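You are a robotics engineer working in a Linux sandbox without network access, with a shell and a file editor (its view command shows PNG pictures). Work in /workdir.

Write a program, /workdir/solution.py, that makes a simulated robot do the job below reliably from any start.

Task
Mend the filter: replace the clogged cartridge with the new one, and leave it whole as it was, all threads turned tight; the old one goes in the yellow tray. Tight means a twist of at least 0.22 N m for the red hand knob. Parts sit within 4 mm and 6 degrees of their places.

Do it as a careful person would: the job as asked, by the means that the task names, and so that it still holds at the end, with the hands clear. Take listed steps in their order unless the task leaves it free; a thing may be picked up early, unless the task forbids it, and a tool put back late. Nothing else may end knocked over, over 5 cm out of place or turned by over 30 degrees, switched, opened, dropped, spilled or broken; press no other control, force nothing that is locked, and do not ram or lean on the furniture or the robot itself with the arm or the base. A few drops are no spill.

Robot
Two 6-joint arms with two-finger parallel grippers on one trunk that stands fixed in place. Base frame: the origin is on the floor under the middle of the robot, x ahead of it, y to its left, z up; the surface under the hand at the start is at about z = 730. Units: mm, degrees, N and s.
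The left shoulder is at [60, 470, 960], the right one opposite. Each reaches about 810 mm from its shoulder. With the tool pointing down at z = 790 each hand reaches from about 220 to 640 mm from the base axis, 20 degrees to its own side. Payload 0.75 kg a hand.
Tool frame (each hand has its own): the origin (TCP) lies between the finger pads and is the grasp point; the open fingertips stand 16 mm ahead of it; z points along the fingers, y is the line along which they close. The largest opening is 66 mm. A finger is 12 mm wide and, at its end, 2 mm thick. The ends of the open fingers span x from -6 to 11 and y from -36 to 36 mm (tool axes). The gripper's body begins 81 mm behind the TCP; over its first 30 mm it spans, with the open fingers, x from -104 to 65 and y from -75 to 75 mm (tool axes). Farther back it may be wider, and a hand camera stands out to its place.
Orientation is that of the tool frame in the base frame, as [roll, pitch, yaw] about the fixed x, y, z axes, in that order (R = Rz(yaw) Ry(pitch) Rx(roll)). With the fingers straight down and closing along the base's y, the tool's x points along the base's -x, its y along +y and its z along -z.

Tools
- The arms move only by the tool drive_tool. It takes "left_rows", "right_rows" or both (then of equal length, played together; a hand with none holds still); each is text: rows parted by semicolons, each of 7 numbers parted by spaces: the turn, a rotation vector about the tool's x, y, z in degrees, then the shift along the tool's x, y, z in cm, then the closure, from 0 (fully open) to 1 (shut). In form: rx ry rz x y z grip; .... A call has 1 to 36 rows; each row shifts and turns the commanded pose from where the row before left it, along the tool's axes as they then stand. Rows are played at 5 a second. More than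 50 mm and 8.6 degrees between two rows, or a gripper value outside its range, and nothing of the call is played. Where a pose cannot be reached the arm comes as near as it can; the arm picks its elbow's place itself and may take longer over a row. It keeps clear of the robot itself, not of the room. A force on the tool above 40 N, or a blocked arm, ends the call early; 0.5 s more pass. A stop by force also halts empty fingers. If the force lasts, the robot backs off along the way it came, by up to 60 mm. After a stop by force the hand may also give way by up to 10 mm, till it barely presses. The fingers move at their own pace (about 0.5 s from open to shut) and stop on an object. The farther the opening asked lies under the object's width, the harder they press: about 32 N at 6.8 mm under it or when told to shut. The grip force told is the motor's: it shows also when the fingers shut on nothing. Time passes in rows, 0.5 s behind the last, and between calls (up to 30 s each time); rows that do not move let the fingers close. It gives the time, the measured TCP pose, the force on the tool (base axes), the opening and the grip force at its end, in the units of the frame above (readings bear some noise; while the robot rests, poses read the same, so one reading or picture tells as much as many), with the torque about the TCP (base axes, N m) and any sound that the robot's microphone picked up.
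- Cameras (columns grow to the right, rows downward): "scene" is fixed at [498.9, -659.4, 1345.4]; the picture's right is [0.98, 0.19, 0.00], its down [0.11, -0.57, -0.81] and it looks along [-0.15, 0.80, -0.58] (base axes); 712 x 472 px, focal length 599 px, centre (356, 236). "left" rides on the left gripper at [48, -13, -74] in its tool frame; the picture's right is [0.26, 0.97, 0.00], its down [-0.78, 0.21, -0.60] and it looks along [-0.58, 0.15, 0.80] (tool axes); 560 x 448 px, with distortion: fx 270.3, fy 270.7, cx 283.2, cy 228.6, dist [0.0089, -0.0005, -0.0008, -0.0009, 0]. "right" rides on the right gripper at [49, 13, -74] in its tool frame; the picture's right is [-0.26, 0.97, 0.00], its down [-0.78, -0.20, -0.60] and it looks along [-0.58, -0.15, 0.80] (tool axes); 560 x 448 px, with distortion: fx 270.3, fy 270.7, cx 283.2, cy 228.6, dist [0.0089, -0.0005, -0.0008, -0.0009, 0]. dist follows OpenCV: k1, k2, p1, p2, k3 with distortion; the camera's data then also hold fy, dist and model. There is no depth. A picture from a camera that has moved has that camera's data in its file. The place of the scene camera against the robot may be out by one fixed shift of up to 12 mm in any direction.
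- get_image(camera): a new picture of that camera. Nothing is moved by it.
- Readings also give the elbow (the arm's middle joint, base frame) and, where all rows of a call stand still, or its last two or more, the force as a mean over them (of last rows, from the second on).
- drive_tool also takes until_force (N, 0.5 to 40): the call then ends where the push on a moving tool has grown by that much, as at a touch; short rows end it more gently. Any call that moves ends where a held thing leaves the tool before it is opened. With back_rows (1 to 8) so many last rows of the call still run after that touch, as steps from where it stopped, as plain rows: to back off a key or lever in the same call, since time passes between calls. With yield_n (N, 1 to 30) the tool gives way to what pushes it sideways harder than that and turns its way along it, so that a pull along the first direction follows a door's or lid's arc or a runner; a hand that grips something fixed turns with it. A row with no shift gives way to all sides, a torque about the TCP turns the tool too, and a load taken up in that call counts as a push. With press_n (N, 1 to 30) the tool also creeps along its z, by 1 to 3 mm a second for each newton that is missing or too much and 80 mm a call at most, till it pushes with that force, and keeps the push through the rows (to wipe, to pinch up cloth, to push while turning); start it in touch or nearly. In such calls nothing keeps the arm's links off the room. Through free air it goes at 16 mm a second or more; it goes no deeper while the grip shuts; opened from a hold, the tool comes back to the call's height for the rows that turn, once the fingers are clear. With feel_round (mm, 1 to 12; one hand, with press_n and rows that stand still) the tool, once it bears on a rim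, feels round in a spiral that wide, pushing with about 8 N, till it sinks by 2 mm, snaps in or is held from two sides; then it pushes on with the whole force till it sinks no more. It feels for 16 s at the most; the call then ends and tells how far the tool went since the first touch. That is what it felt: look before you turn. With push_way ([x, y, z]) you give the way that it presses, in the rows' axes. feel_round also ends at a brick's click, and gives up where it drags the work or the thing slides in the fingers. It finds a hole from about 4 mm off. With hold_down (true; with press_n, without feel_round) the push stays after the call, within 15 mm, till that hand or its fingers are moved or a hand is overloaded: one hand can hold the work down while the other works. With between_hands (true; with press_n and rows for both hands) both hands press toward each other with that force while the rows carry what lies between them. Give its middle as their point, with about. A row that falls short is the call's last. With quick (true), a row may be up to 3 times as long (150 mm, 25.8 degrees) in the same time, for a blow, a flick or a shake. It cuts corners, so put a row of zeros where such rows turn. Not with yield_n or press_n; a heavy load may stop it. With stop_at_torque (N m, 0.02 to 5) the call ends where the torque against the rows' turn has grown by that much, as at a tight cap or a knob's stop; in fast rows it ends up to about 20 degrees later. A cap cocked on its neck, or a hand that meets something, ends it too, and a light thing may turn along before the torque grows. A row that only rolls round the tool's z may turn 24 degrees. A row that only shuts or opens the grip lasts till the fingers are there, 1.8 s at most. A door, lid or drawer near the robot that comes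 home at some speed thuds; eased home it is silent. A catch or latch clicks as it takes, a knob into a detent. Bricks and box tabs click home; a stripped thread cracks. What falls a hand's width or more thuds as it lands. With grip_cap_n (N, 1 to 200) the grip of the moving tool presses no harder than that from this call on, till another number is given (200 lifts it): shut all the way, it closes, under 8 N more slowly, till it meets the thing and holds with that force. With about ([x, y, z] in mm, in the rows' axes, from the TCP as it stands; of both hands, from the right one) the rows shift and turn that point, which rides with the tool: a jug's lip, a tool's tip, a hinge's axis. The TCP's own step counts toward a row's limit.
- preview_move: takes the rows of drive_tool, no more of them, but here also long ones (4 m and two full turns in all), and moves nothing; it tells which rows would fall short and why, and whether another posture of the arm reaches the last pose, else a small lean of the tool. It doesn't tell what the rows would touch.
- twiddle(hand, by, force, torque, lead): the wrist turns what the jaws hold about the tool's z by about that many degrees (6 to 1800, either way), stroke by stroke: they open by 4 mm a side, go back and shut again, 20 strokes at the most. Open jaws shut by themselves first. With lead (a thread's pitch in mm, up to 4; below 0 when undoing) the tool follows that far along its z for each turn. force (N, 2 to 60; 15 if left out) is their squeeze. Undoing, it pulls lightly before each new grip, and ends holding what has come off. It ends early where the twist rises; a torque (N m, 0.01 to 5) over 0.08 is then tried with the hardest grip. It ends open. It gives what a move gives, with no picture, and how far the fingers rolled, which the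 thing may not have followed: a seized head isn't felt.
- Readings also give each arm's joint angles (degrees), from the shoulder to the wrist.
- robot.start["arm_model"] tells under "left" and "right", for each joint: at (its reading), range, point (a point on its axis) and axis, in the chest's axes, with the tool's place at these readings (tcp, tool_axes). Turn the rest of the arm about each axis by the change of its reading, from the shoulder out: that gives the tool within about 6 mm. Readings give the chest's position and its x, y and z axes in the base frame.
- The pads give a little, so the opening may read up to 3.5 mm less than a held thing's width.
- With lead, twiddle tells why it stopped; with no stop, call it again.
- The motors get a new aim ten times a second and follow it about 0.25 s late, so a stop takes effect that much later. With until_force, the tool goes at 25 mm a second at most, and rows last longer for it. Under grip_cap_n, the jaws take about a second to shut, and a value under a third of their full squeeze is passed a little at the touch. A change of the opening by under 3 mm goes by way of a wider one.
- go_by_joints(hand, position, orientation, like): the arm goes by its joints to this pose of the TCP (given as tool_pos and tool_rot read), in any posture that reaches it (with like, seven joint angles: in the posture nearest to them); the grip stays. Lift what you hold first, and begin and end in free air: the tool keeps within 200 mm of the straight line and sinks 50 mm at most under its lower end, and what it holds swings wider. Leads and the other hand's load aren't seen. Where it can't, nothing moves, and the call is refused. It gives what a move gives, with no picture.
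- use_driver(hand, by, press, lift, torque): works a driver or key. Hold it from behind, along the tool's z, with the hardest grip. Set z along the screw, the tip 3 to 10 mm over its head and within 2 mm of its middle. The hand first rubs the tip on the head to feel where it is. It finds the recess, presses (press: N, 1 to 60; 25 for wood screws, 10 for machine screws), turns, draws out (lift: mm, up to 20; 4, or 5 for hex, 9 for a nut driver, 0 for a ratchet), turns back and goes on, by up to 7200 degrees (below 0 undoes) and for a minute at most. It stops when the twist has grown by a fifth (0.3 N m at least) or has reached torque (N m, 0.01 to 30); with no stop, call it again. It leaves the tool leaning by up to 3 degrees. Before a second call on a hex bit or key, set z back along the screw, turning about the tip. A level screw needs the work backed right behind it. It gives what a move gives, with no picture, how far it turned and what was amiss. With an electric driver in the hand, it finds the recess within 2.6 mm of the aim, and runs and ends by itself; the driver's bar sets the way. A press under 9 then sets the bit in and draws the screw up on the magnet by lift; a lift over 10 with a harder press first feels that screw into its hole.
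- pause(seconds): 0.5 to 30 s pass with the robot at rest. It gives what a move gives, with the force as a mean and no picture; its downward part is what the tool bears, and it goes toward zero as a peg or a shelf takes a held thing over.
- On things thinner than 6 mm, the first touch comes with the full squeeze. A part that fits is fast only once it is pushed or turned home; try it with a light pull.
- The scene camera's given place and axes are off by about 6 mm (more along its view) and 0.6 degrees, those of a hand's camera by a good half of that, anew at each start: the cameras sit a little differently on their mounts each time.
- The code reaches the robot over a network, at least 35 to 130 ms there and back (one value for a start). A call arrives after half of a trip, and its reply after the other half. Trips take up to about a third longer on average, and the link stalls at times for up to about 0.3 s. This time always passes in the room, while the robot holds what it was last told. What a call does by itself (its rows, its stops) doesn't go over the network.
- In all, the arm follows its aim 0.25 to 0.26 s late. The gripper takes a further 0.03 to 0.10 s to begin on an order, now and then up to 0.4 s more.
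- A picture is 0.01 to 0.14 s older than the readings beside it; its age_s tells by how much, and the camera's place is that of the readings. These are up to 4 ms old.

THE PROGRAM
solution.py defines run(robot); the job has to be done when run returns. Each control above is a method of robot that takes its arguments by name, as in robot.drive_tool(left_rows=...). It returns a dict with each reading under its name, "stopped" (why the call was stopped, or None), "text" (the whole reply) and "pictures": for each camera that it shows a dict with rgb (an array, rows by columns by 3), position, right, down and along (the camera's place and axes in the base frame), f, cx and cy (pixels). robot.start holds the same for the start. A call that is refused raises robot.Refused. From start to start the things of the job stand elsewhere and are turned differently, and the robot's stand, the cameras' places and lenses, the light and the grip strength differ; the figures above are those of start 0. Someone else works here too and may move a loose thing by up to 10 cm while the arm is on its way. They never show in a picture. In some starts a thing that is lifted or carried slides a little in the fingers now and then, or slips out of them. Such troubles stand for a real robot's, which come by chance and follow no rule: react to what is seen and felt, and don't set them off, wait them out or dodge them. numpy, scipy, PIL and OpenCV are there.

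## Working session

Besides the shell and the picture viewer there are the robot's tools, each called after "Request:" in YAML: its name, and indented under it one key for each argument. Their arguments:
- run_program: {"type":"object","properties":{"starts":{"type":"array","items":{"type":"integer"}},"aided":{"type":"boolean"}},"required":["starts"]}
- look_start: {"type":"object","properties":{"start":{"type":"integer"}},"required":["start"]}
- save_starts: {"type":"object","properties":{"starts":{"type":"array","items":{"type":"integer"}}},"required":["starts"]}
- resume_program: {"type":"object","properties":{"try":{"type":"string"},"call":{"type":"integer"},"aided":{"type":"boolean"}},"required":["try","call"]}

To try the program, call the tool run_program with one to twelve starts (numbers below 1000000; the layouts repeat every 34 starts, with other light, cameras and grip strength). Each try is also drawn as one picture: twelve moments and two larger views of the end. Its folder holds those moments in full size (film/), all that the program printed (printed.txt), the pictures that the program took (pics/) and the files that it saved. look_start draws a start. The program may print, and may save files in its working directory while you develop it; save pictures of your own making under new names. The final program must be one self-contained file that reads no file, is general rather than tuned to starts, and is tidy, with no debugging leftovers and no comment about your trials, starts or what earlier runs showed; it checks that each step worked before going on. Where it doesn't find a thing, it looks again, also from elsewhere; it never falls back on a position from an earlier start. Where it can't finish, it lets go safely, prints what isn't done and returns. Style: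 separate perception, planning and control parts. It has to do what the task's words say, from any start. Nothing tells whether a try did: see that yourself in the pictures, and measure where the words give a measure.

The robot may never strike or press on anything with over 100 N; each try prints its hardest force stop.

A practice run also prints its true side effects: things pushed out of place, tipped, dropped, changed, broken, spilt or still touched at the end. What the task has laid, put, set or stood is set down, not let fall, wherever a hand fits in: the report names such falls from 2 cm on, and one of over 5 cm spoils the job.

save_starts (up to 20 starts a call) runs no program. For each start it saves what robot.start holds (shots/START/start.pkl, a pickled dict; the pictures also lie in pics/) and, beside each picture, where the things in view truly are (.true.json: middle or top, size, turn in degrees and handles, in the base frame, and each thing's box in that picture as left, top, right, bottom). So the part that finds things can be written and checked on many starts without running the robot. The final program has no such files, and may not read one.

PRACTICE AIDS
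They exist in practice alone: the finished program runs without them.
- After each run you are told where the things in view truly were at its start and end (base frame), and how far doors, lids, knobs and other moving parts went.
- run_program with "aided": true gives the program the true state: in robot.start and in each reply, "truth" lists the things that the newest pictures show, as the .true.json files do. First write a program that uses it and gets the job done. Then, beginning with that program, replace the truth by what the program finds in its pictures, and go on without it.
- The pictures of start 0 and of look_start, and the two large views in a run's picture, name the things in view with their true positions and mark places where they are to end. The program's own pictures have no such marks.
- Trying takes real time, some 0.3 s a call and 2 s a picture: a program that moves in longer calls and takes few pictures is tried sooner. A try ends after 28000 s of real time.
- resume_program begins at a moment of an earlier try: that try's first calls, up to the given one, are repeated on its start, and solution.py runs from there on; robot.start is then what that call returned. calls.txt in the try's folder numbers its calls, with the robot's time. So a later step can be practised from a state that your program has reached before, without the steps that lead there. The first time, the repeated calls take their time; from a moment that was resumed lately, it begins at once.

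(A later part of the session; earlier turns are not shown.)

View /workdir/runs/042_start455/film.png

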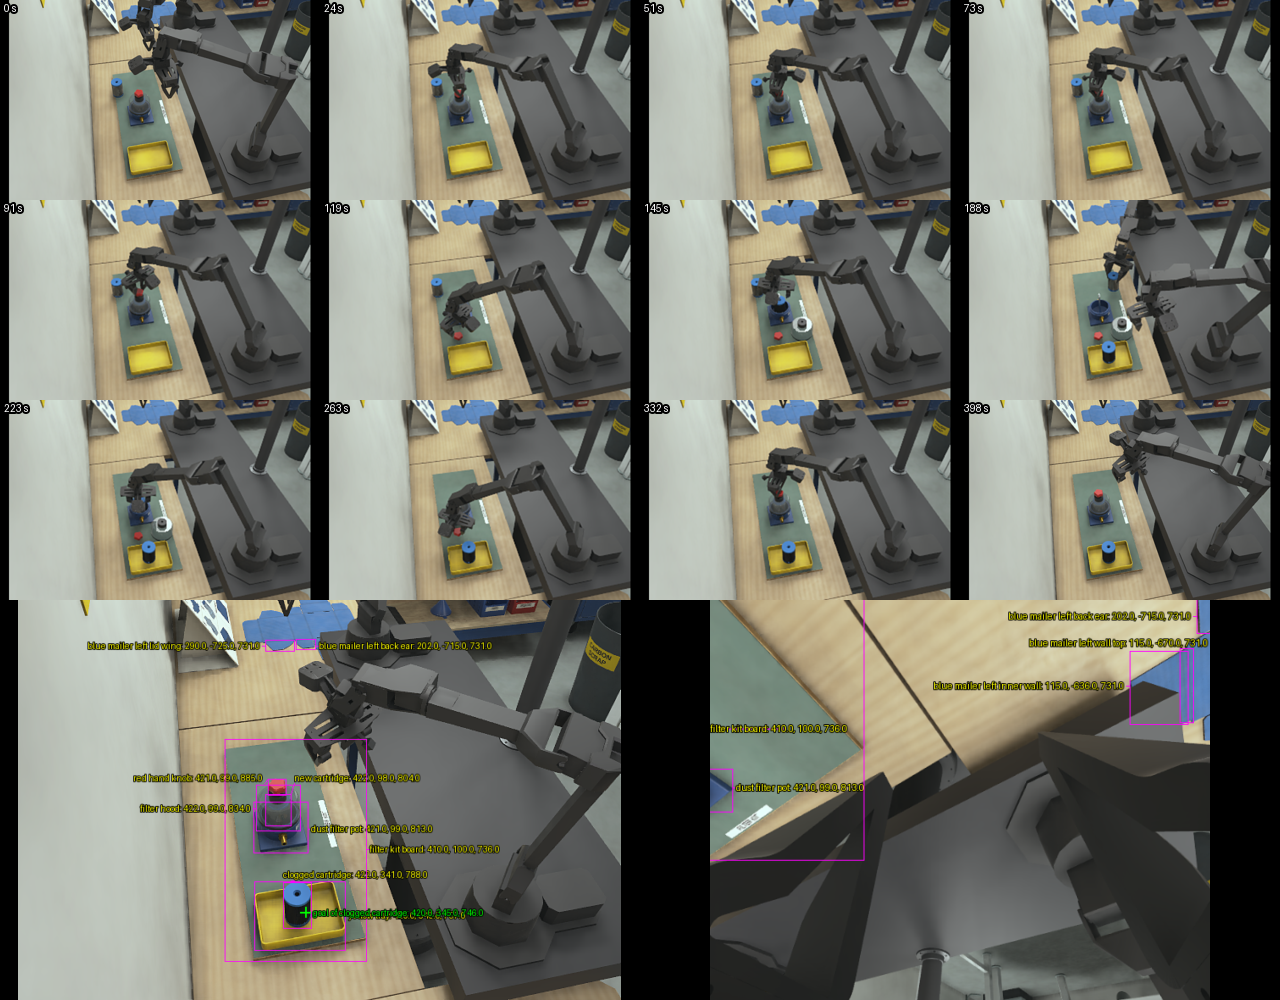

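```bash
cd /workdir && cat src/d_scene.py
```

```text
# ======================================================================================
# Perception: where the things are
# ======================================================================================

STUD_TOP, NIPPLE_Z = 142.0, 33.0        # above the pot's foot
POT_BODY = (50.0, 63.0)                 # radius, height
NIPPLE_END = 69.0                       # from the pot's axis, along y
TRAY = (85.0, 60.0, 30.0)               # half widths, height
TRAY_Y, TRAY_FLOOR = 245.0, 746.0


class Trouble(Exception):
    """A step did not work."""


class Part:
    """A round part. Its frame has the origin in the middle of its foot and z along its axis.

    bulk: cylinders on its foot that hold it, each as radius and height, the widest first.
    seat: the foot's height above the pot's foot when it is fitted. bore: the height at which
    it meets the stud's tip. grip: the height of the grasp point. lean: how the fingers lean on
    it. rests: the ways in which it can lie, each as its tilt and the height of its origin.
    """

    def __init__(self, name, drums, bulk, seat=0, bore=0, grip=0, lean=0, rests=(), reversible=False):
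        self.name, self.drums, self.rests, self.reversible = name, drums, rests, reversible
        self.seat, self.bore, self.grip, self.lean = seat, bore, grip, lean
        self.bulk, self.radius, self.height = bulk, bulk[0][0], bulk[-1][1]
        self.head = drums[-1]
        self.width = 2 * self.head.radius - self.head.dent - 1
        self.spins = range(-36, 36, 12) if self.head.dent else [0]
        self.pose = None
        self.fitted = self.fallen = False       # on the stud; not set down since it last slipped

    def edges(self, eye):
        return stack_points(self.drums, eye, drum_edges)

    def faces(self, eye):
        return stack_points(self.drums, eye, drum_faces)

    def hull(self):
        return np.vstack([ring for drum in self.drums for ring in drum_rings(drum, 20)])

    @property
    def upright(self):
        return angle_between(self.pose.axis, EZ) < 15

    @property
    def middle(self):
        return self.middle_at(self.pose)

    def middle_at(self, pose):
        return pose(self.height / 2 * EZ)

    @property
    def step(self):
        """The turn from one even grasp on its lobes to the next, or 0 where any grasp will do."""
        return 36 if self.head.dent and self.upright else 0

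    def rest_height(self, tilt):
        """The height of its origin when it touches the floor with this tilt."""
        cos, sin, _ = level(tilt)
        return max(radius * sin - min(0, height * cos) for radius, height in self.bulk)

    def end_for_end(self, pose):
        return pose @ Pose(self.height * EZ, UPSIDE_DOWN)


def make_cartridge(name, colour):
    drums = [Drum(27, 0, 6.4, "cap"), Drum(25, 6.4, 78.6, colour), Drum(27, 78.6, 85, "cap")]
    return Part(name, drums, [(27, 85)], seat=20, grip=71, lean=-12, rests=[(0, 0), (90, 26.5)], reversible=True)


def make_hood():
    drums, bulk = [Drum(20, 57.7, 77, "neck")], [(49, 40), (40, 52), (30, 57), (20, 77)]
    return Part("hood", drums, bulk, seat=54, bore=57, grip=76, lean=-12, rests=[(0, 0), (90, 48)])


def make_knob():
    drums = [Drum(8.6, 0.4, 9, "brass"), Drum(20.1, 10, 21, "knob", 3.25, (3, 3))]
    return Part("knob", drums, [(20, 24)], seat=131, grip=20, rests=[(0, 0), (45, 5.7), (90, 16.5), (180, 24)])


def stud_edges(eye):
    """The outline of the stud's tip against the hood's neck, in the hood's frame."""
    edges = drum_edges(Drum(4, 78, 87, "steel", 0, (1, 1)), eye)
    return Edges(edges.points, edges.tangents, edges.inward, "steel", "neck")[edges.points[:, 2] > 78.5]


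def likeness(tones, colour, tolerance=0.2):
    return np.exp(-0.5 * (norm(tones - TONES[colour]) / tolerance) ** 2)


def on_board(points, margin=0.0):
    x, y = points[..., 0], points[..., 1]
    return (x > BOARD[0] + margin) & (x < BOARD[1] - margin) & (abs(y) < BOARD[2] - margin)


def in_tray(points, tray, margin=0.0):
    return (abs(tray.inverse()(points)[..., :2]) < np.array(TRAY[:2]) - margin).all(-1)


def locate_kit(pictures):
    """The kit's origin in the base frame, roughly: where the colours of mat, bench and tray fit best."""
    names = ("board", "wood", "tray", "wall")
    points = np.column_stack([grid((200, 25), (400, 25)), np.full(17 * 33, BOARD_Z)])
    points = points[(norm(points[:, :2]) > 100) & (points[:, 0] > -180)]
    expected = np.where(in_tray(points, Pose(TRAY_Y * EY)), 2, np.where(on_board(points), 0, 1))
    points = np.vstack([points, [(WALL_X, y, BENCH_Z + 40) for y in range(-400, 401, 25)]])
    expected = np.r_[expected, np.full(33, 3)]
    origins = np.column_stack([grid((200, 10), (350, 10)) + (450, 0), np.zeros(41 * 71)])
    total = np.zeros(len(origins))
    for picture in pictures:
        alike = np.array([likeness(picture.tones, name) for name in names])
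        kinds = np.where(alike.max(0) > 0.3, alike.argmax(0), -1)
        at = picture.project(origins[:, None] + points)
        shown = picture.shows(at)
        index = np.where(shown[..., None], at, 0).astype(int)
        kind = kinds[index[..., 1], index[..., 0]]
        total += (np.where(kind == expected, np.where(expected == 1, 0.5, 1), -1) * (kind >= 0) * shown).sum(1)
    return origins[total.argmax()]


class Scene:
    """What is known of the things on the bench, in the kit frame."""

    def __init__(self):
        self.pot = Pose(BOARD_Z * EZ)
        self.tray = Pose(vec(0, TRAY_Y, BOARD_Z))
        self.stud_play = np.zeros(3)        # from the fitted hood's axis to the stud's
        self.stand = None                   # the upper front edge of the robot's own base plate
        self.old, self.new = make_cartridge("old cartridge", "dirt"), make_cartridge("new cartridge", "paper")
        self.hood, self.knob = make_hood(), make_knob()
        self.parts = [self.old, self.new, self.hood, self.knob]
        for part in (self.old, self.hood, self.knob):
            part.pose, part.fitted = self.on_stud(part.seat), True

    def on_stud(self, height):
        return Pose(self.pot.p + height * EZ)

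    def over_stud(self, pose):
        return norm((pose.p - self.pot.p)[:2]) < 20

    def rise(self, part, pose=None):
        """How far a part on the stud is above its seat."""
        return (pose or part.pose).p[2] - self.pot.p[2] - part.seat

    def move_pot(self, pose):
        for part in self.parts:
            if part.fitted:
                part.pose = part.pose.shifted(pose.p - self.pot.p)
        self.pot = pose

    def floor(self, points):
        """The height of what a thing stands on there."""
        return np.where(in_tray(points, self.tray), TRAY_FLOOR, np.where(on_board(points), BOARD_Z, BENCH_Z))

    def unhidden(self, picture, pose, edges):
        """The points of a part at this pose that the pot does not hide."""
        return edges[~behind_cylinder(pose(edges.points), picture.camera.p, self.pot.p, *POT_BODY)]

    def model(self, picture, part, pose):
        return lambda eye: self.unhidden(picture, pose, part.edges(eye))

    def at_rest(self, part, pose):
        """The pose close to this one in which the part stands upright or lies on the floor, or None."""
        tilt = angle_between(pose.axis, EZ)
        if tilt < 15:
            return Pose(pose.p, turn_onto(pose.axis, EZ) @ pose.R)
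        floors = self.floor(pose(np.outer((0, part.height), EZ)))
        for rest, height in part.rests:
            if abs(tilt - rest) < 22 and abs(pose.p[2] - floors[0] - height) < 15:
                axis = turn(bearing(pose.axis) * EZ) @ turn(rest * EY) @ EZ + np.diff(floors) / part.height * EZ
                return Pose((*pose.p[:2], floors[0] + height), turn_onto(pose.axis, axis) @ pose.R)
        return None

    def track(self, picture, part, pose):
        """Looks for a part close to this pose, at rest if it may be; gives its pose and the Match."""
        model, best = self.model(picture, part, pose), None
        priors = [(self.at_rest(part, pose), spread(0.2, 0.2, 10, 6, 6, 3 if part.fitted else 1)),
                  (pose, spread(6, 6, 10, 6, 6, 4))]
        for prior, covariance in [entry for entry in priors if entry[0]]:
            guesses = [prior.spun(spin).shifted((*step, 0)) for spin in part.spins for step in grid((6, 2), (6, 2))]
            estimate, match = fit_pose(picture, model, picture.camera.inverse().__matmul__, covariance, guesses, 8, 3)
            if best is None or match.share > best[1].share + 0.15:
                best = estimate.pose, match
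            if match.share > 0.72:
                break
        return best

    def quality(self, picture, part, pose, match):
        """How well both the outline and the colours of a part at this pose agree with the picture, from 0 to 1."""
        return min(match.share, 1) * self.face_share(picture, part, pose)

    def face_share(self, picture, part, pose):
        """The share of a part's faces that show in their own colours if it is at this pose."""
        faces = self.unhidden(picture, pose, part.faces(pose.inverse()(picture.camera.p)))
        at = picture.project(pose(faces.points))
        shown = picture.shows(at)
        return np.mean(alike(sample(picture.tones, at[None, shown])[0], faces.inner[shown])) if shown.sum() > 5 else 0

    def patches(self, picture, part):
        """The middle pixels of the largest patches in the colour of a part's head that no other part explains."""
        mask = (alike(picture.tones, TONES[part.head.colour]) & (picture.covered == 0)).astype(np.uint8)
        for other in self.parts:
            if other is not part and other.pose is not None and other.head.colour == part.head.colour:
                cv2.fillConvexPoly(mask, picture.hull((picture.camera.inverse() @ other.pose)(other.hull())), 0)
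        mask = cv2.morphologyEx(mask, cv2.MORPH_OPEN, np.ones((3, 3), np.uint8))
        _, _, stats, centres = cv2.connectedComponentsWithStats(mask)
        spots = picture.on_level(centres, BOARD_Z + part.height)
        likely = (stats[:, 4] > 50) & (spots[:, 0] > BENCH_EDGE_X - 40) & (norm(spots - picture.camera.p) < 700)
        return [centres[k] for k in np.argsort(-stats[:, 4]) if k and likely[k]][:6]

    def poses_at(self, picture, part, pixel, tilt, heights):
        """The two likeliest poses with this tilt for a part whose head shows at a pixel.

        heights: of the part's origin over the floor; all but the first two count only on the pot.
        """
        head, to_camera, rated = (part.head.low + part.head.high) / 2 * EZ, picture.camera.inverse(), []
        for heading in np.linspace(0, 360, int(23.5 * level(tilt)[1]) + 1, endpoint=False):
            R = turn(heading * EZ) @ turn(tilt * EY)
            for k, rise in enumerate(np.add(heights, (R @ head)[2])):
                spot = picture.on_level([pixel], self.floor(picture.on_level([pixel], BOARD_Z + rise)[0]) + rise)[0]
                if BENCH_EDGE_X < spot[0] < WALL_X and (k < 2 or norm((spot - self.pot.p)[:2]) < 70):
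                    poses = [Pose(spot - R @ head + (*step, 0), R) for step in grid((12, 4), (12, 4))]
                    rates = rate_guesses(picture, part.edges, [to_camera @ pose for pose in poses], 3)
                    if rates.max() > 10:
                        pose = poses[rates.argmax()]
                        rated.append((rates.max() * self.face_share(picture, part, pose), pose))
        return [pose for rate, pose in sorted(rated, key=lambda entry: -entry[0])[:2] if rate > 7]

    def sightings(self, picture, part):
        """The five likeliest poses of a part that may lie or lean anywhere in the picture, the best first."""
        rests = [(tilt, [height]) for tilt, height in part.rests]
        for tilt in range(0, 181, 18):
            rests.append((tilt, part.rest_height(tilt) + np.arange(0, STUD_TOP if tilt <= 90 else 20, 13)))
        others, found = [other.middle for other in self.parts if other is not part and other.pose], []
        for pixel, rest in product(self.patches(picture, part), rests):
            for guess in self.poses_at(picture, part, pixel, *rest):
                pose, match = self.track(picture, part, guess)
                quality = self.quality(picture, part, pose, match)
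                if match.count >= 28 and quality > 0.5 and all(norm(part.middle_at(pose) - p) > 25 for p in others):
                    found.append((match.count * quality, pose))
        return [pose for _, pose in sorted(found, key=lambda entry: -entry[0])[:5]]

    def confirm(self, first, second, part, guesses):
        """Fits a part to two pictures, whose cameras may disagree a little; tells whether it fits both."""
        best, disagreement = (0, None), Estimate(Pose(), spread(0.01, 0.01, 0.01, 1.5, 1.5, 1.5))
        for guess in guesses:
            views = [(first, self.model(first, part, guess), lambda pose, shift: first.camera.inverse() @ shift @ pose),
                     (second, self.model(second, part, guess), lambda pose, _: second.camera.inverse() @ pose)]
            (fit, _), matches = fit_poses([Estimate(guess, spread(10, 10, 10, 8, 8, 8)), disagreement], views, 18)
            counts = [match.count for match in matches]
            qualities = [self.quality(view[0], part, fit.pose, match) for view, match in zip(views, matches)]
            if np.dot(counts, qualities) > max(best[0], 45) and min(qualities) > 0.45 and min(counts) >= 18:
                best = np.dot(counts, qualities), fit.pose
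        return self.note(part, best[1])

    def note(self, part, pose):
        """Takes a pose, if there is one, as the part's; tells whether there was one.

        Of two like ends the foot is taken to be the lower one, or the one nearer to where the part fell from.
        """
        if pose is None:
            return False
        if part.reversible:
            lay = part.pose and abs(part.pose.axis[2]) < 0.5
            top = part.pose.axis if lay else part.middle_at(pose) - (part.pose or self.pot).p
            if (pose.axis[2] if abs(pose.axis[2]) > 0.3 else top[:2] @ pose.axis[:2]) < 0:
                pose = part.end_for_end(pose)
        hull = pose(part.hull())
        part.pose = pose.shifted((min(0, WALL_X - hull[:, 0].max()), 0, max(0, BENCH_Z - hull[:, 2].min())))
        part.fitted = self.over_stud(pose) and part.upright
        return True

    def follow(self, picture, part, guesses=()):
        """Looks for a part at the guesses and where it was; notes its pose and tells whether it was found."""
        for guess in filter(None, [*guesses, part.pose]):
            pose, match = self.track(picture, part, guess)
            if match.count >= 22 and match.share > 0.6:
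                return self.note(part, self.right_way_up(picture, part, pose))
        return False

    def right_way_up(self, picture, part, pose):
        """The knob has much the same outline either way up; gives the pose whose colours agree with the picture."""
        if part is not self.knob or self.over_stud(pose):
            return pose
        over = pose @ Pose((part.head.low + part.head.high) * EZ, turn(180 * EX))
        return over if self.face_share(picture, part, over) > self.face_share(picture, part, pose) + 0.25 else pose

    def find(self, picture, part):
        """Like follow, but a part that was over the stud is also looked for on it."""
        if self.follow(picture, part):
            return True
        if part.pose is None or not self.over_stud(part.pose):
            return False
        self.find_pot(picture)
        return self.follow(picture, part, [self.on_stud(part.seat + rise) for rise in (0, 7, 14)])

    def find_stud(self, picture):
        """Where the stud's foot seems to be from this camera: by the fitted hood if it shows, else by the pot."""
        if self.hood.fitted:
            neck, match = self.track(picture, self.hood, self.hood.pose)
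            if match.count >= 22 and match.share > 0.7:
                place = picture.camera.inverse().__matmul__
                stud, match = fit_pose(picture, stud_edges, place, spread(0.01, 0.01, 0.01, 1, 1, 0.1), [neck], 3)
                if match.count >= 25 and norm(stud.pose.p - neck.p) < 1.5:
                    self.stud_play = stud.pose.p - neck.p
                return Pose((*(neck.p + self.stud_play)[:2], BOARD_Z))
        return self.on_stud(0)

    def find_pot(self, picture):
        """Looks for the pot's plate near its last place, then farther off; tells whether it was found."""
        place = picture.camera.inverse().__matmul__
        for reach, step, yaws in ((12, 2, (6, 3)), (108, 6, (30, 6))):
            guesses = [self.pot.spun(yaw).shifted((x, y, 0)) for x, y, yaw in grid((reach, step), (reach, step), yaws)]
            pot, match = fit_pose(picture, pot_edges, place, spread(0.01, 0.01, 5, 6, 6, 0.01), guesses, 8)
            if match.count >= 25 and match.share > 0.6:
                self.move_pot(pot.pose)
                return True
        return False

    def find_tray(self, picture):
        """Lays the tray's outline over the yellow in the picture; tells whether enough of it shows."""
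        cell = 6
        spots = np.column_stack([grid((240, cell), (300, cell)) + (0, 200), np.full(81 * 101, BOARD_Z + TRAY[2] / 2)])
        seen = picture.camera.inverse()(spots).reshape(81, 101, 3)
        at = picture.pixels(seen)
        yellow = likeness(sample(picture.tones, at), "tray", 0.3) > 0.4
        votes = (np.where(yellow, 1, -1) * picture.shows(at) * (seen[..., 2] > 15)).astype(np.float32).ravel()
        present = votes[in_tray(spots, self.tray)].sum()
        best = present + 0.15 * abs(present), self.tray
        window = np.column_stack([grid((108, cell), (108, cell)), np.zeros(37 * 37)])
        for yaw in range(-90, 90, 6):
            outline = in_tray(window, Pose().spun(yaw)).reshape(37, 37).astype(np.float32)
            score = cv2.filter2D(votes.reshape(81, 101), -1, outline, borderType=cv2.BORDER_CONSTANT).ravel()
            if score.max() > best[0]:
                best = score.max(), Pose((*spots[score.argmax(), :2], BOARD_Z)).spun(yaw)
        shows = best[0] * cell ** 2 > 0.4 * 4 * TRAY[0] * TRAY[1]
        if shows:
            self.tray = best[1]
        return shows


class HandCamera:
    """A hand's camera: measures how it sits on the hand, where the hand is and how a part sits in the fingers."""

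    def __init__(self, mount):
        self.told_mount = self.mount = mount
        self.finger_count = 0
        self.gain = np.ones(3)

    def prepare(self, data, opening):
        """The picture with its colours evened out and the fingers left out."""
        picture = Picture(data, self.gain)
        if opening > FULL_OPENING - 0.5 and self.finger_count < 100:
            guesses = [self.told_mount.shifted(step) for step in grid((8, 2), (6, 2), (8, 2))]
            covariance = spread(0.25, 0.25, 0.25, 5, 5, 5)
            estimate, match = fit_pose(picture, finger_edges, Pose.inverse, covariance, guesses, 18, 5)
            if match.count > max(self.finger_count, 60):
                self.mount, self.finger_count = estimate.pose, match.count
        for side in (-1, 1):
            tip, middle, root = (finger_corners(side, opening, back) for back in (0, 62, 78))
            picture.cover(self.mount.inverse()([*tip, *middle, root[0]]))
        return picture

    def measure_hold(self, picture, part, hold):
        """The held part's pose in the tool frame, or None; leaves the part out of the picture."""
        pivot = Pose(hold.inverse().p * EZ)
        to_camera, grasp = self.mount.inverse(), hold @ pivot
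        covariance = spread(1, 3, 10, 3, 1.5, 3)

        def place(pose):
            return to_camera @ pose @ pivot.inverse()

        for slides in (np.zeros((1, 3)), grid((20, 5), (8, 2), (12, 3)), grid((20, 5), (8, 2), (9, 3)) + (0, 0, 21)):
            spins = part.spins if slides.any() else [0]
            guesses = [grasp.spun(spin).nudged(vec(0, tilt, 0, x, 0, z)) for spin in spins for tilt, x, z in slides]
            estimate, match = fit_pose(picture, part.edges, place, covariance, guesses, 12, 5)
            if match.count >= 20 and match.share > 0.6:
                picture.cover(place(estimate.pose)(part.hull()))
                return estimate.pose @ pivot.inverse()
        picture.cover(place(grasp)(part.hull()))
        return None

    def locate(self, picture, tool, pot):
        """Refines the estimates of the tool and the pot; gives them and the Matches of board and pot."""
        def to_camera(pose, *_):
            return (pose @ self.mount).inverse()

        def all_edges(eye):
            return board_edges(eye) + pot_edges(pot.pose.inverse()(eye)).placed(pot.pose)

        doubt = np.sqrt(np.diag(tool.covariance)[:3].max() + np.diag(tool.covariance)[3:].max() / 25)
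        if doubt > 0.8:
            axes, span = (tool.pose @ self.mount).R, min(3 * doubt, 12)
            turns = grid((span, 1), (span, 1), (min(span, 6), 2)) @ axes.T
            guesses = [tool.pose.nudged(np.r_[step, 0, 0, 0]) for step in turns]
            rates = rate_guesses(picture, all_edges, [to_camera(guess) for guess in guesses])
            tool = Estimate(guesses[rates.argmax()], tool.covariance)
        views = [(picture, board_edges, to_camera), (picture, pot_edges, lambda hand, pose: to_camera(hand) @ pose)]
        return fit_poses([tool, pot], views, 18 if doubt > 3 else 12 if doubt > 0.8 else 8)

    def balance(self, picture):
        """Sets the colour gain by the green mat."""
        at = picture.project(np.column_stack([grid((90, 15), (300, 20)), np.full(13 * 31, BOARD_Z)]))
        at = at[picture.shows(at)][None]
        if at.size:
            colours = sample(picture.rgb, at)[0][likeness(sample(picture.tones, at)[0], "board") > 0.4]
            if len(colours) > 40:
                self.gain = self.gain * (np.array(COLOURS["board"]) / np.median(colours, axis=0)) ** 0.7
```

```bash
cd /workdir && cat dev/mock.py; cat dev/st.py; cat dev/e4.py; cat dev/rec.py
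```

```text
"""planning-only check of the job on all layouts: the arms teleport, vision is the truth"""
exec(open('/workdir/dev/lib.py').read())
import json,time
class R: pass
class Pic: located=True
def _play(self,steps,**o):
    self.joints=self.aim.copy(); self.read=self.kinematics.forward(self.joints)
    self.width=2*self.part.head.radius-1 if self.part else self.opening; self.rows=getattr(self,'rows',0)+len(steps)+3; return True
Arm._play=_play
JOINT_SAG*=0; JOINT_SLACK*=0
Arm.look=lambda self,data=None: Pic()
def _grip(self,part):
    self.opening=2*part.head.radius-12; self.part=part; self.hold=self.pose.inverse()@part.pose; self.width=2*part.head.radius-1; return True
Arm.grip=_grip
def _find(self,p,part):
    if part.fitted: part.pose=Pose(self.on_stud(part.seat).p,part.pose.R)
    return True
Scene.find=Scene.follow=_find
Job.search=lambda self,part,p: None
Scene.find_tray=lambda self,p: True
Job.unscrew=lambda self,arm: None
Job.comes_free=lambda self,arm: False
Job.run_down=lambda self,arm: None
Scene.find_pot=lambda self,p: True
Scene.find_stud=lambda self,p: self.on_stud(0)
def _st(self,arm):
    self.bring_over_stud(arm); self.thread_on(arm,0*EZ,1,8); arm.roll_to(-STROKE_END); arm.move(aligned(arm.pose,arm.hold,self.scene.on_stud(arm.part.seat))); arm.part.fitted=True
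Job.start_thread=_st
OUT=[]
_sd=Job.set_down
def sd(self,arm,place,*a,**k):
    p=plan_reach(self.scene,arm,arm.part,place,arm.hold,hover_height(arm.part)); OUT.append(f"{arm.side[0]}:{arm.part.name[:3]}->({place.p[0]:.0f},{place.p[1]:.0f}){'' if place.axis[2]>.9 else 't%.0f'%angle_between(place.axis,EZ)}c{p.cost if p else -1:.0f}"+(f"q{arm.solve(p.pose)[0][3:].round()}" if p and p.pose.axis[2]>-.9 else '')); _sd(self,arm,place,*a,**k)
Job.set_down=sd
_pk=Job.pick
def pk(self,arm,part,plan):
    OUT.append(f"{arm.side[0]}^{part.name[:3]}{np.degrees(np.arctan2(plan.hold.axis[0],-plan.hold.axis[2])):.0f} c{plan.cost:.0f}"+(f" lean{np.degrees(np.arctan2(plan.hold.axis[0],-plan.hold.axis[2])):.0f} yz{plan.pose.R[2,1]:.2f} q{arm.solve(plan.pose)[0][3:].round()}" if not part.upright else '')); return _pk(self,arm,part,plan)
Job.pick=pk
def setup(s):
    r=R(); r.start=st=pickle.load(open(f'/workdir/shots/{s}/start.pkl','rb')); T={}
    for c in ('scene','left','right'):
        for t in json.load(open(f'/workdir/shots/{s}/pics/000_{c}.true.json'))['things']:
            if 'centre' in t: T[t['name']]=t
    P=vec(*T['filter kit board']['centre'][:2],0)+(10,0,0); j=Job(r); n=T['new cartridge']
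    for a in j.arms: a.kit=Pose(P)
    j.scene.stand=STAND_EDGE-P
    Rn=turn((n['yaw']+90)*EZ)@turn(n['tilt']*EY)
    if n['tilt'] and Rn[:2,2]@(vec(*n['centre'])-P)[:2]<0: Rn=Rn@UPSIDE_DOWN
    j.scene.new.pose=Pose(vec(*n['centre'])-P-Rn@(42.5*EZ),Rn)
    j.near=min(j.arms,key=lambda a:norm(to_shoulder(a,0*EZ))+20*(a.side=='left'))
    return j,P
if __name__=='__main__':
  for s in [int(a) for a in sys.argv[1:]] or range(34):
    j,P=setup(s); OUT.clear(); t0=time.time()
    try:
        for name,step in j.steps()[1:]: step()
    except Trouble as e: OUT.append(f'!!! {name}: {e}')
    print(s,P[:2],j.near.side,*OUT,f'{time.time()-t0:.1f}s rows',sum(getattr(a,'rows',0) for a in j.arms),flush=True)
import glob,re,sys,numpy as np
for pat in sys.argv[1:]:
  for f in sorted(glob.glob(f'/workdir/runs/{pat}*/trace.txt')):
    r=f.split('/')[-2]; on=False; out=[]; prev=None; tw=None; knob=0; pot=''; pots=[]; el=0; low=99; n=0; bad=0
    for line in open(f):
        k=re.search(r'look . (\d) .*pot\[(.*?)\] y(\S+)',line)
        if k: pot=','.join(f'{float(v):.0f}' for v in k[2].split())+f'/{float(k[3]):.0f}'; bad+=k[1]=='0'
        if re.search(r'== (take_off hood|screw_on_knob|run_down|clear_hands)',line): pots.append(pot.replace('-0','0'))
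        if '== run_down' in line: on=True
        m=re.match(r'(\d+) ([lr]) t[\d.]+ r(\d+) p\[(.*?)\] q\[(.*?)\] F\[(.*?)\] Tz(\S+) w(\S+)',line)
        if m: low=min(low,float(m[5].split()[2])); n=m[1]
        if not on: continue
        k=re.search(r'follow knob True \[(.*?)\]',line)
        if k: knob=float(k[1].split()[2])
        if '== tighten' in line: tw=[]; out.append(tw)
        if m:
            p=np.array(m[4].split(),float); q=np.array(m[5].split(),float)
            if 'stop_at_torque' in line:
                out.append(f"k{knob-885:.1f} {prev-885:.0f}>{p[2]-885:.0f}"+('S' if 'stopped' in line else '')); tw=None; el=q[2]
            elif tw is not None and m[3]=='2' and float(m[8])<45: tw.append(int(round(-100*float(m[7]))))
            prev=p[2]
    if sys.argv[0].endswith('st.py'): print(r,f'n{n} el{el:.0f} min{low:.0f} unloc{bad} pot',*pots,'|',*[o if isinstance(o,str) else 'T('+' '.join(map(str,o))+')' for o in out],f'end{knob-885:.1f}')
    else: print(r,f'n{n} el{el:.0f} min{low:.0f} unloc{bad} pot',*pots)
_attempt=attempt
def attempt(robot,name,*actions):
    try:
        for action in actions: action()
    except (Trouble,robot.Refused) as e:
        REC.say(f'!!! {name}: {e}'); print(REC.n,f'{name}: {e}'); checkpoint(JOB,'trouble'); return False
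    checkpoint(JOB,name); return True
def go(job,first=0,last=99):
    global JOB
    JOB=job; robot=REC; steps=job.steps()
    try:
        for index,(name,step) in list(enumerate(steps))[first:last]:
            if not (attempt(robot,name,step) or any(attempt(robot,name,job.recover,step) for _ in range(RETRIES))):
                job.give_up(); print("Not done:", name); return
        print('DONE')
    except Exception: REC.say(traceback.format_exc()); print(traceback.format_exc()[-600:])
    finally: REC.save()
def run(robot):
    go(begin(robot))

# ---------------- development wrapper ----------------
import pickle, time, traceback, io
np.set_printoptions(precision=1, suppress=True, linewidth=220)
TRUE = {"old cartridge": "clogged cartridge", "new cartridge": "new cartridge", "hood": "filter hood", "knob": "red hand knob", "pot": "dust filter pot", "tray": "yellow tray"}
class Rec:
    def __init__(s, robot, first=0):
        s._r=robot; s.start=robot.start; s.Refused=robot.Refused; s.log=[('start',{},robot.start)]; s.truth={}; s.first=first; s.out=open('trace.txt','w'); s.looks=[]; s.P=None; s.last=robot.start
        s._t(robot.start)
    def _t(s,o):
        for t in o.get('truth',[]) or []:
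            if 'centre' in t: s.truth[t['name']]=t
        if 'filter kit board' in s.truth: s.P=vec(*s.truth['filter kit board']['centre'][:2],0)+(10,0,0)
    def __getattr__(s,n):
        if n.startswith('__'): raise AttributeError(n)
        f=getattr(s._r,n)
        def g(**k):
            o=f(**k); s.log.append((n,k,o)); s._t(o)
            if n!='get_image': s.last=o
            return o
        return g
    @property
    def n(s): return s.first+len(s.log)-1
    def say(s,*a): print(s.n,*a,file=s.out,flush=True)
    def tr(s,name):
        t=s.truth.get(TRUE.get(name))
        return f"T({' '.join('%d'%round(v) for v in vec(*t['centre'])-s.P)} y{t['yaw']:.0f} t{t['tilt']})" if t and s.P is not None else ''
    def save(s):
        slim=[(n,k,{a:({c:{x:y for x,y in d.items() if x!='rgb'} for c,d in b.items()} if a=='pictures' and b and n!='start' else b) for a,b in o.items()}) for n,k,o in s.log]
        pickle.dump((slim,s.looks),open('log.pkl','wb'))
REC=None
def plain(x):
    return {'p':x.p,'R':x.R} if isinstance(x,Pose) else x
def extra(o):
    return ' | '.join(l for l in o['text'].split('\n') if not l.startswith(('t:','left_','right_','chest','left joints allow','right joints allow')))
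def wrap(cls,name,before=None,after=None):
    f=getattr(cls,name)
    def g(self,*a,**k):
        if before: before(self,*a,**k)
        try: r=f(self,*a,**k)
        except Trouble as e:
            if cls is Arm and name=='_play': after(self,None,*a,**k)
            raise
        if after: after(self,r,*a,**k)
        return r
    setattr(cls,name,g)
def _after_play(a,r,steps,**k):
    p=a.pose; o=REC.last
    REC.say(f"{a.side[0]} t{o['t']:.1f} r{len(steps)} p{p.p} q{a.joints} F{a.force} Tz{a.torque@p.axis:.2f} w{a.width}", (f"held{a.held_pose.p}{np.degrees(a.held_pose.axis[:2])}" if a.part else f"tilt{np.degrees(p.axis[:2])}"), {x:y for x,y in k.items() if x!='grip_cap_n'} or '', extra(o))
wrap(Arm,'_play',after=_after_play)
def _after_look(a,pic,data=None):
    REC.looks.append(dict(n=REC.n,side=a.side,data=data or REC.log[-1][2]['pictures'][a.side],tool=plain(a.pose),read=plain(a.read),mount=plain(a.camera.mount),gain=a.camera.gain,width=a.width,part=a.part and a.part.name,hold=plain(a.hold),pot=plain(a.scene.pot),parts={p.name:plain(p.pose) for p in a.scene.parts},truth=dict(REC.truth),P=REC.P,located=pic.located))
    REC.say(f"  look {a.side[0]} {int(pic.located)} b{pic.board.count}/{pic.board.tried} pl{pic.plate.count}/{pic.plate.tried} dq{a.offsets} err{a.error} pot{a.scene.pot.p[:2]} y{bearing(a.scene.pot.R[:,0]):.1f} {REC.tr('pot')}",
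            f"hold{a.hold(a.hold.inverse().p*EZ)} lean{np.degrees(np.arctan2(a.hold.axis[0],-a.hold.axis[2])):.1f},{np.degrees(a.hold.axis[1]):.1f} mid{a.held_pose(a.part.height/2*EZ)} {REC.tr(a.part.name)}" if a.part else '')
wrap(Arm,'look',after=_after_look)
wrap(HandCamera,'measure_hold',after=lambda s,r,*a: r is None and REC.say('  hold not seen'))
wrap(Scene,'follow',after=lambda s,r,pic,part,*a,**k: REC.say(f"  follow {part.name} {r}", r and f"{part.middle} tilt{angle_between(part.pose.axis,EZ):.0f}", REC.tr(part.name)))
wrap(Scene,'find',after=lambda s,r,pic,part,*a,**k: None if REC.quiet else REC.say(f"  find {part.name} {r}", part.pose is not None and f"{part.middle} tilt{angle_between(part.pose.axis,EZ):.0f} y{bearing(part.pose.R[:,0]):.0f}", REC.tr(part.name)))
wrap(Scene,'follow',after=lambda s,r,*a,**k: setattr(REC,'quiet',r))
wrap(Scene,'sightings',after=lambda s,r,pic,part: REC.say(f'  sightings {part.name}',*[f'{part.middle_at(p).round()}t{angle_between(p.axis,EZ):.0f}' for p in r[:3]],REC.tr(part.name)))
wrap(Scene,'confirm',after=lambda s,r,a,b,part,g: REC.say(f'  confirm {part.name} {r}',r and f'{part.middle} tilt{angle_between(part.pose.axis,EZ):.0f}',REC.tr(part.name)))
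0 and wrap(Scene,'find',after=lambda s,r,pic,part,*a,**k: REC.say(f"  find {part.name} {r}", part.pose is not None and f"{part.middle} tilt{angle_between(part.pose.axis,EZ):.0f} y{bearing(part.pose.R[:,0]):.0f}", REC.tr(part.name)))
wrap(Scene,'find_stud',after=lambda s,r,pic: s.hood.fitted and REC.say(f'  stud {r.p} play {s.stud_play}'))
wrap(Scene,'find_pot',after=lambda s,r,pic: REC.say(f'  find_pot {r} {s.pot.p} y{bearing(s.pot.R[:,0]):.1f}',REC.tr('pot')))
wrap(Scene,'find_tray',after=lambda s,r,pic: REC.say(f"  tray {r} {s.tray.p} y{bearing(s.tray.R[:,0]):.0f}", REC.tr('tray')))
for _n in [n for n,f in vars(Job).items() if callable(f) and not n.startswith('_') and n not in ('view','locate','park','steps','use','to_shoulder','close_on','locate_hands','spare_places','release')]:
    wrap(Job,_n,before=lambda s,*a,_n=_n,**k: REC.say('==',_n,*[getattr(x,'name',getattr(x,'side',x.p if isinstance(x,Pose) else x if isinstance(x,(int,float)) else '')) for x in a]))
class _P(pickle.Pickler):
    def persistent_id(s,o):
        if o is REC: return 'robot'
        if isinstance(o,type) and globals().get(o.__name__) is o and o.__module__!='scipy.spatial.transform._rotation': return 'cls:'+o.__name__
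class _U(pickle.Unpickler):
    def persistent_load(s,i): return REC if i=='robot' else globals()[i[4:]]
def checkpoint(job,tag):
    _P(open(f'ck_{REC.n}.pkl','wb')).dump(job); REC.say('checkpoint',tag)
def restore(robot,path):
    global REC
    REC=Rec(robot,int(path.rsplit('_',1)[1][:-4])); job=_U(open(path,'rb')).load()
    fresh=Job(robot) if 0 else Scene()
    for a,b in zip(job.scene.parts,fresh.parts): a.drums,a.head,a.width=b.drums,b.head,b.width
    for k,v in vars(fresh).items(): vars(job.scene).setdefault(k,v)
    if REC.P is None: REC.P=job.arms[0].kit.p.round(-1)
    return job
def begin(robot):
    global REC
    REC=Rec(robot); return Job(REC)
def do_steps(job,first=0,last=99):
    for name,step in job.steps()[first:last]:
        step(); checkpoint(job,name)
```

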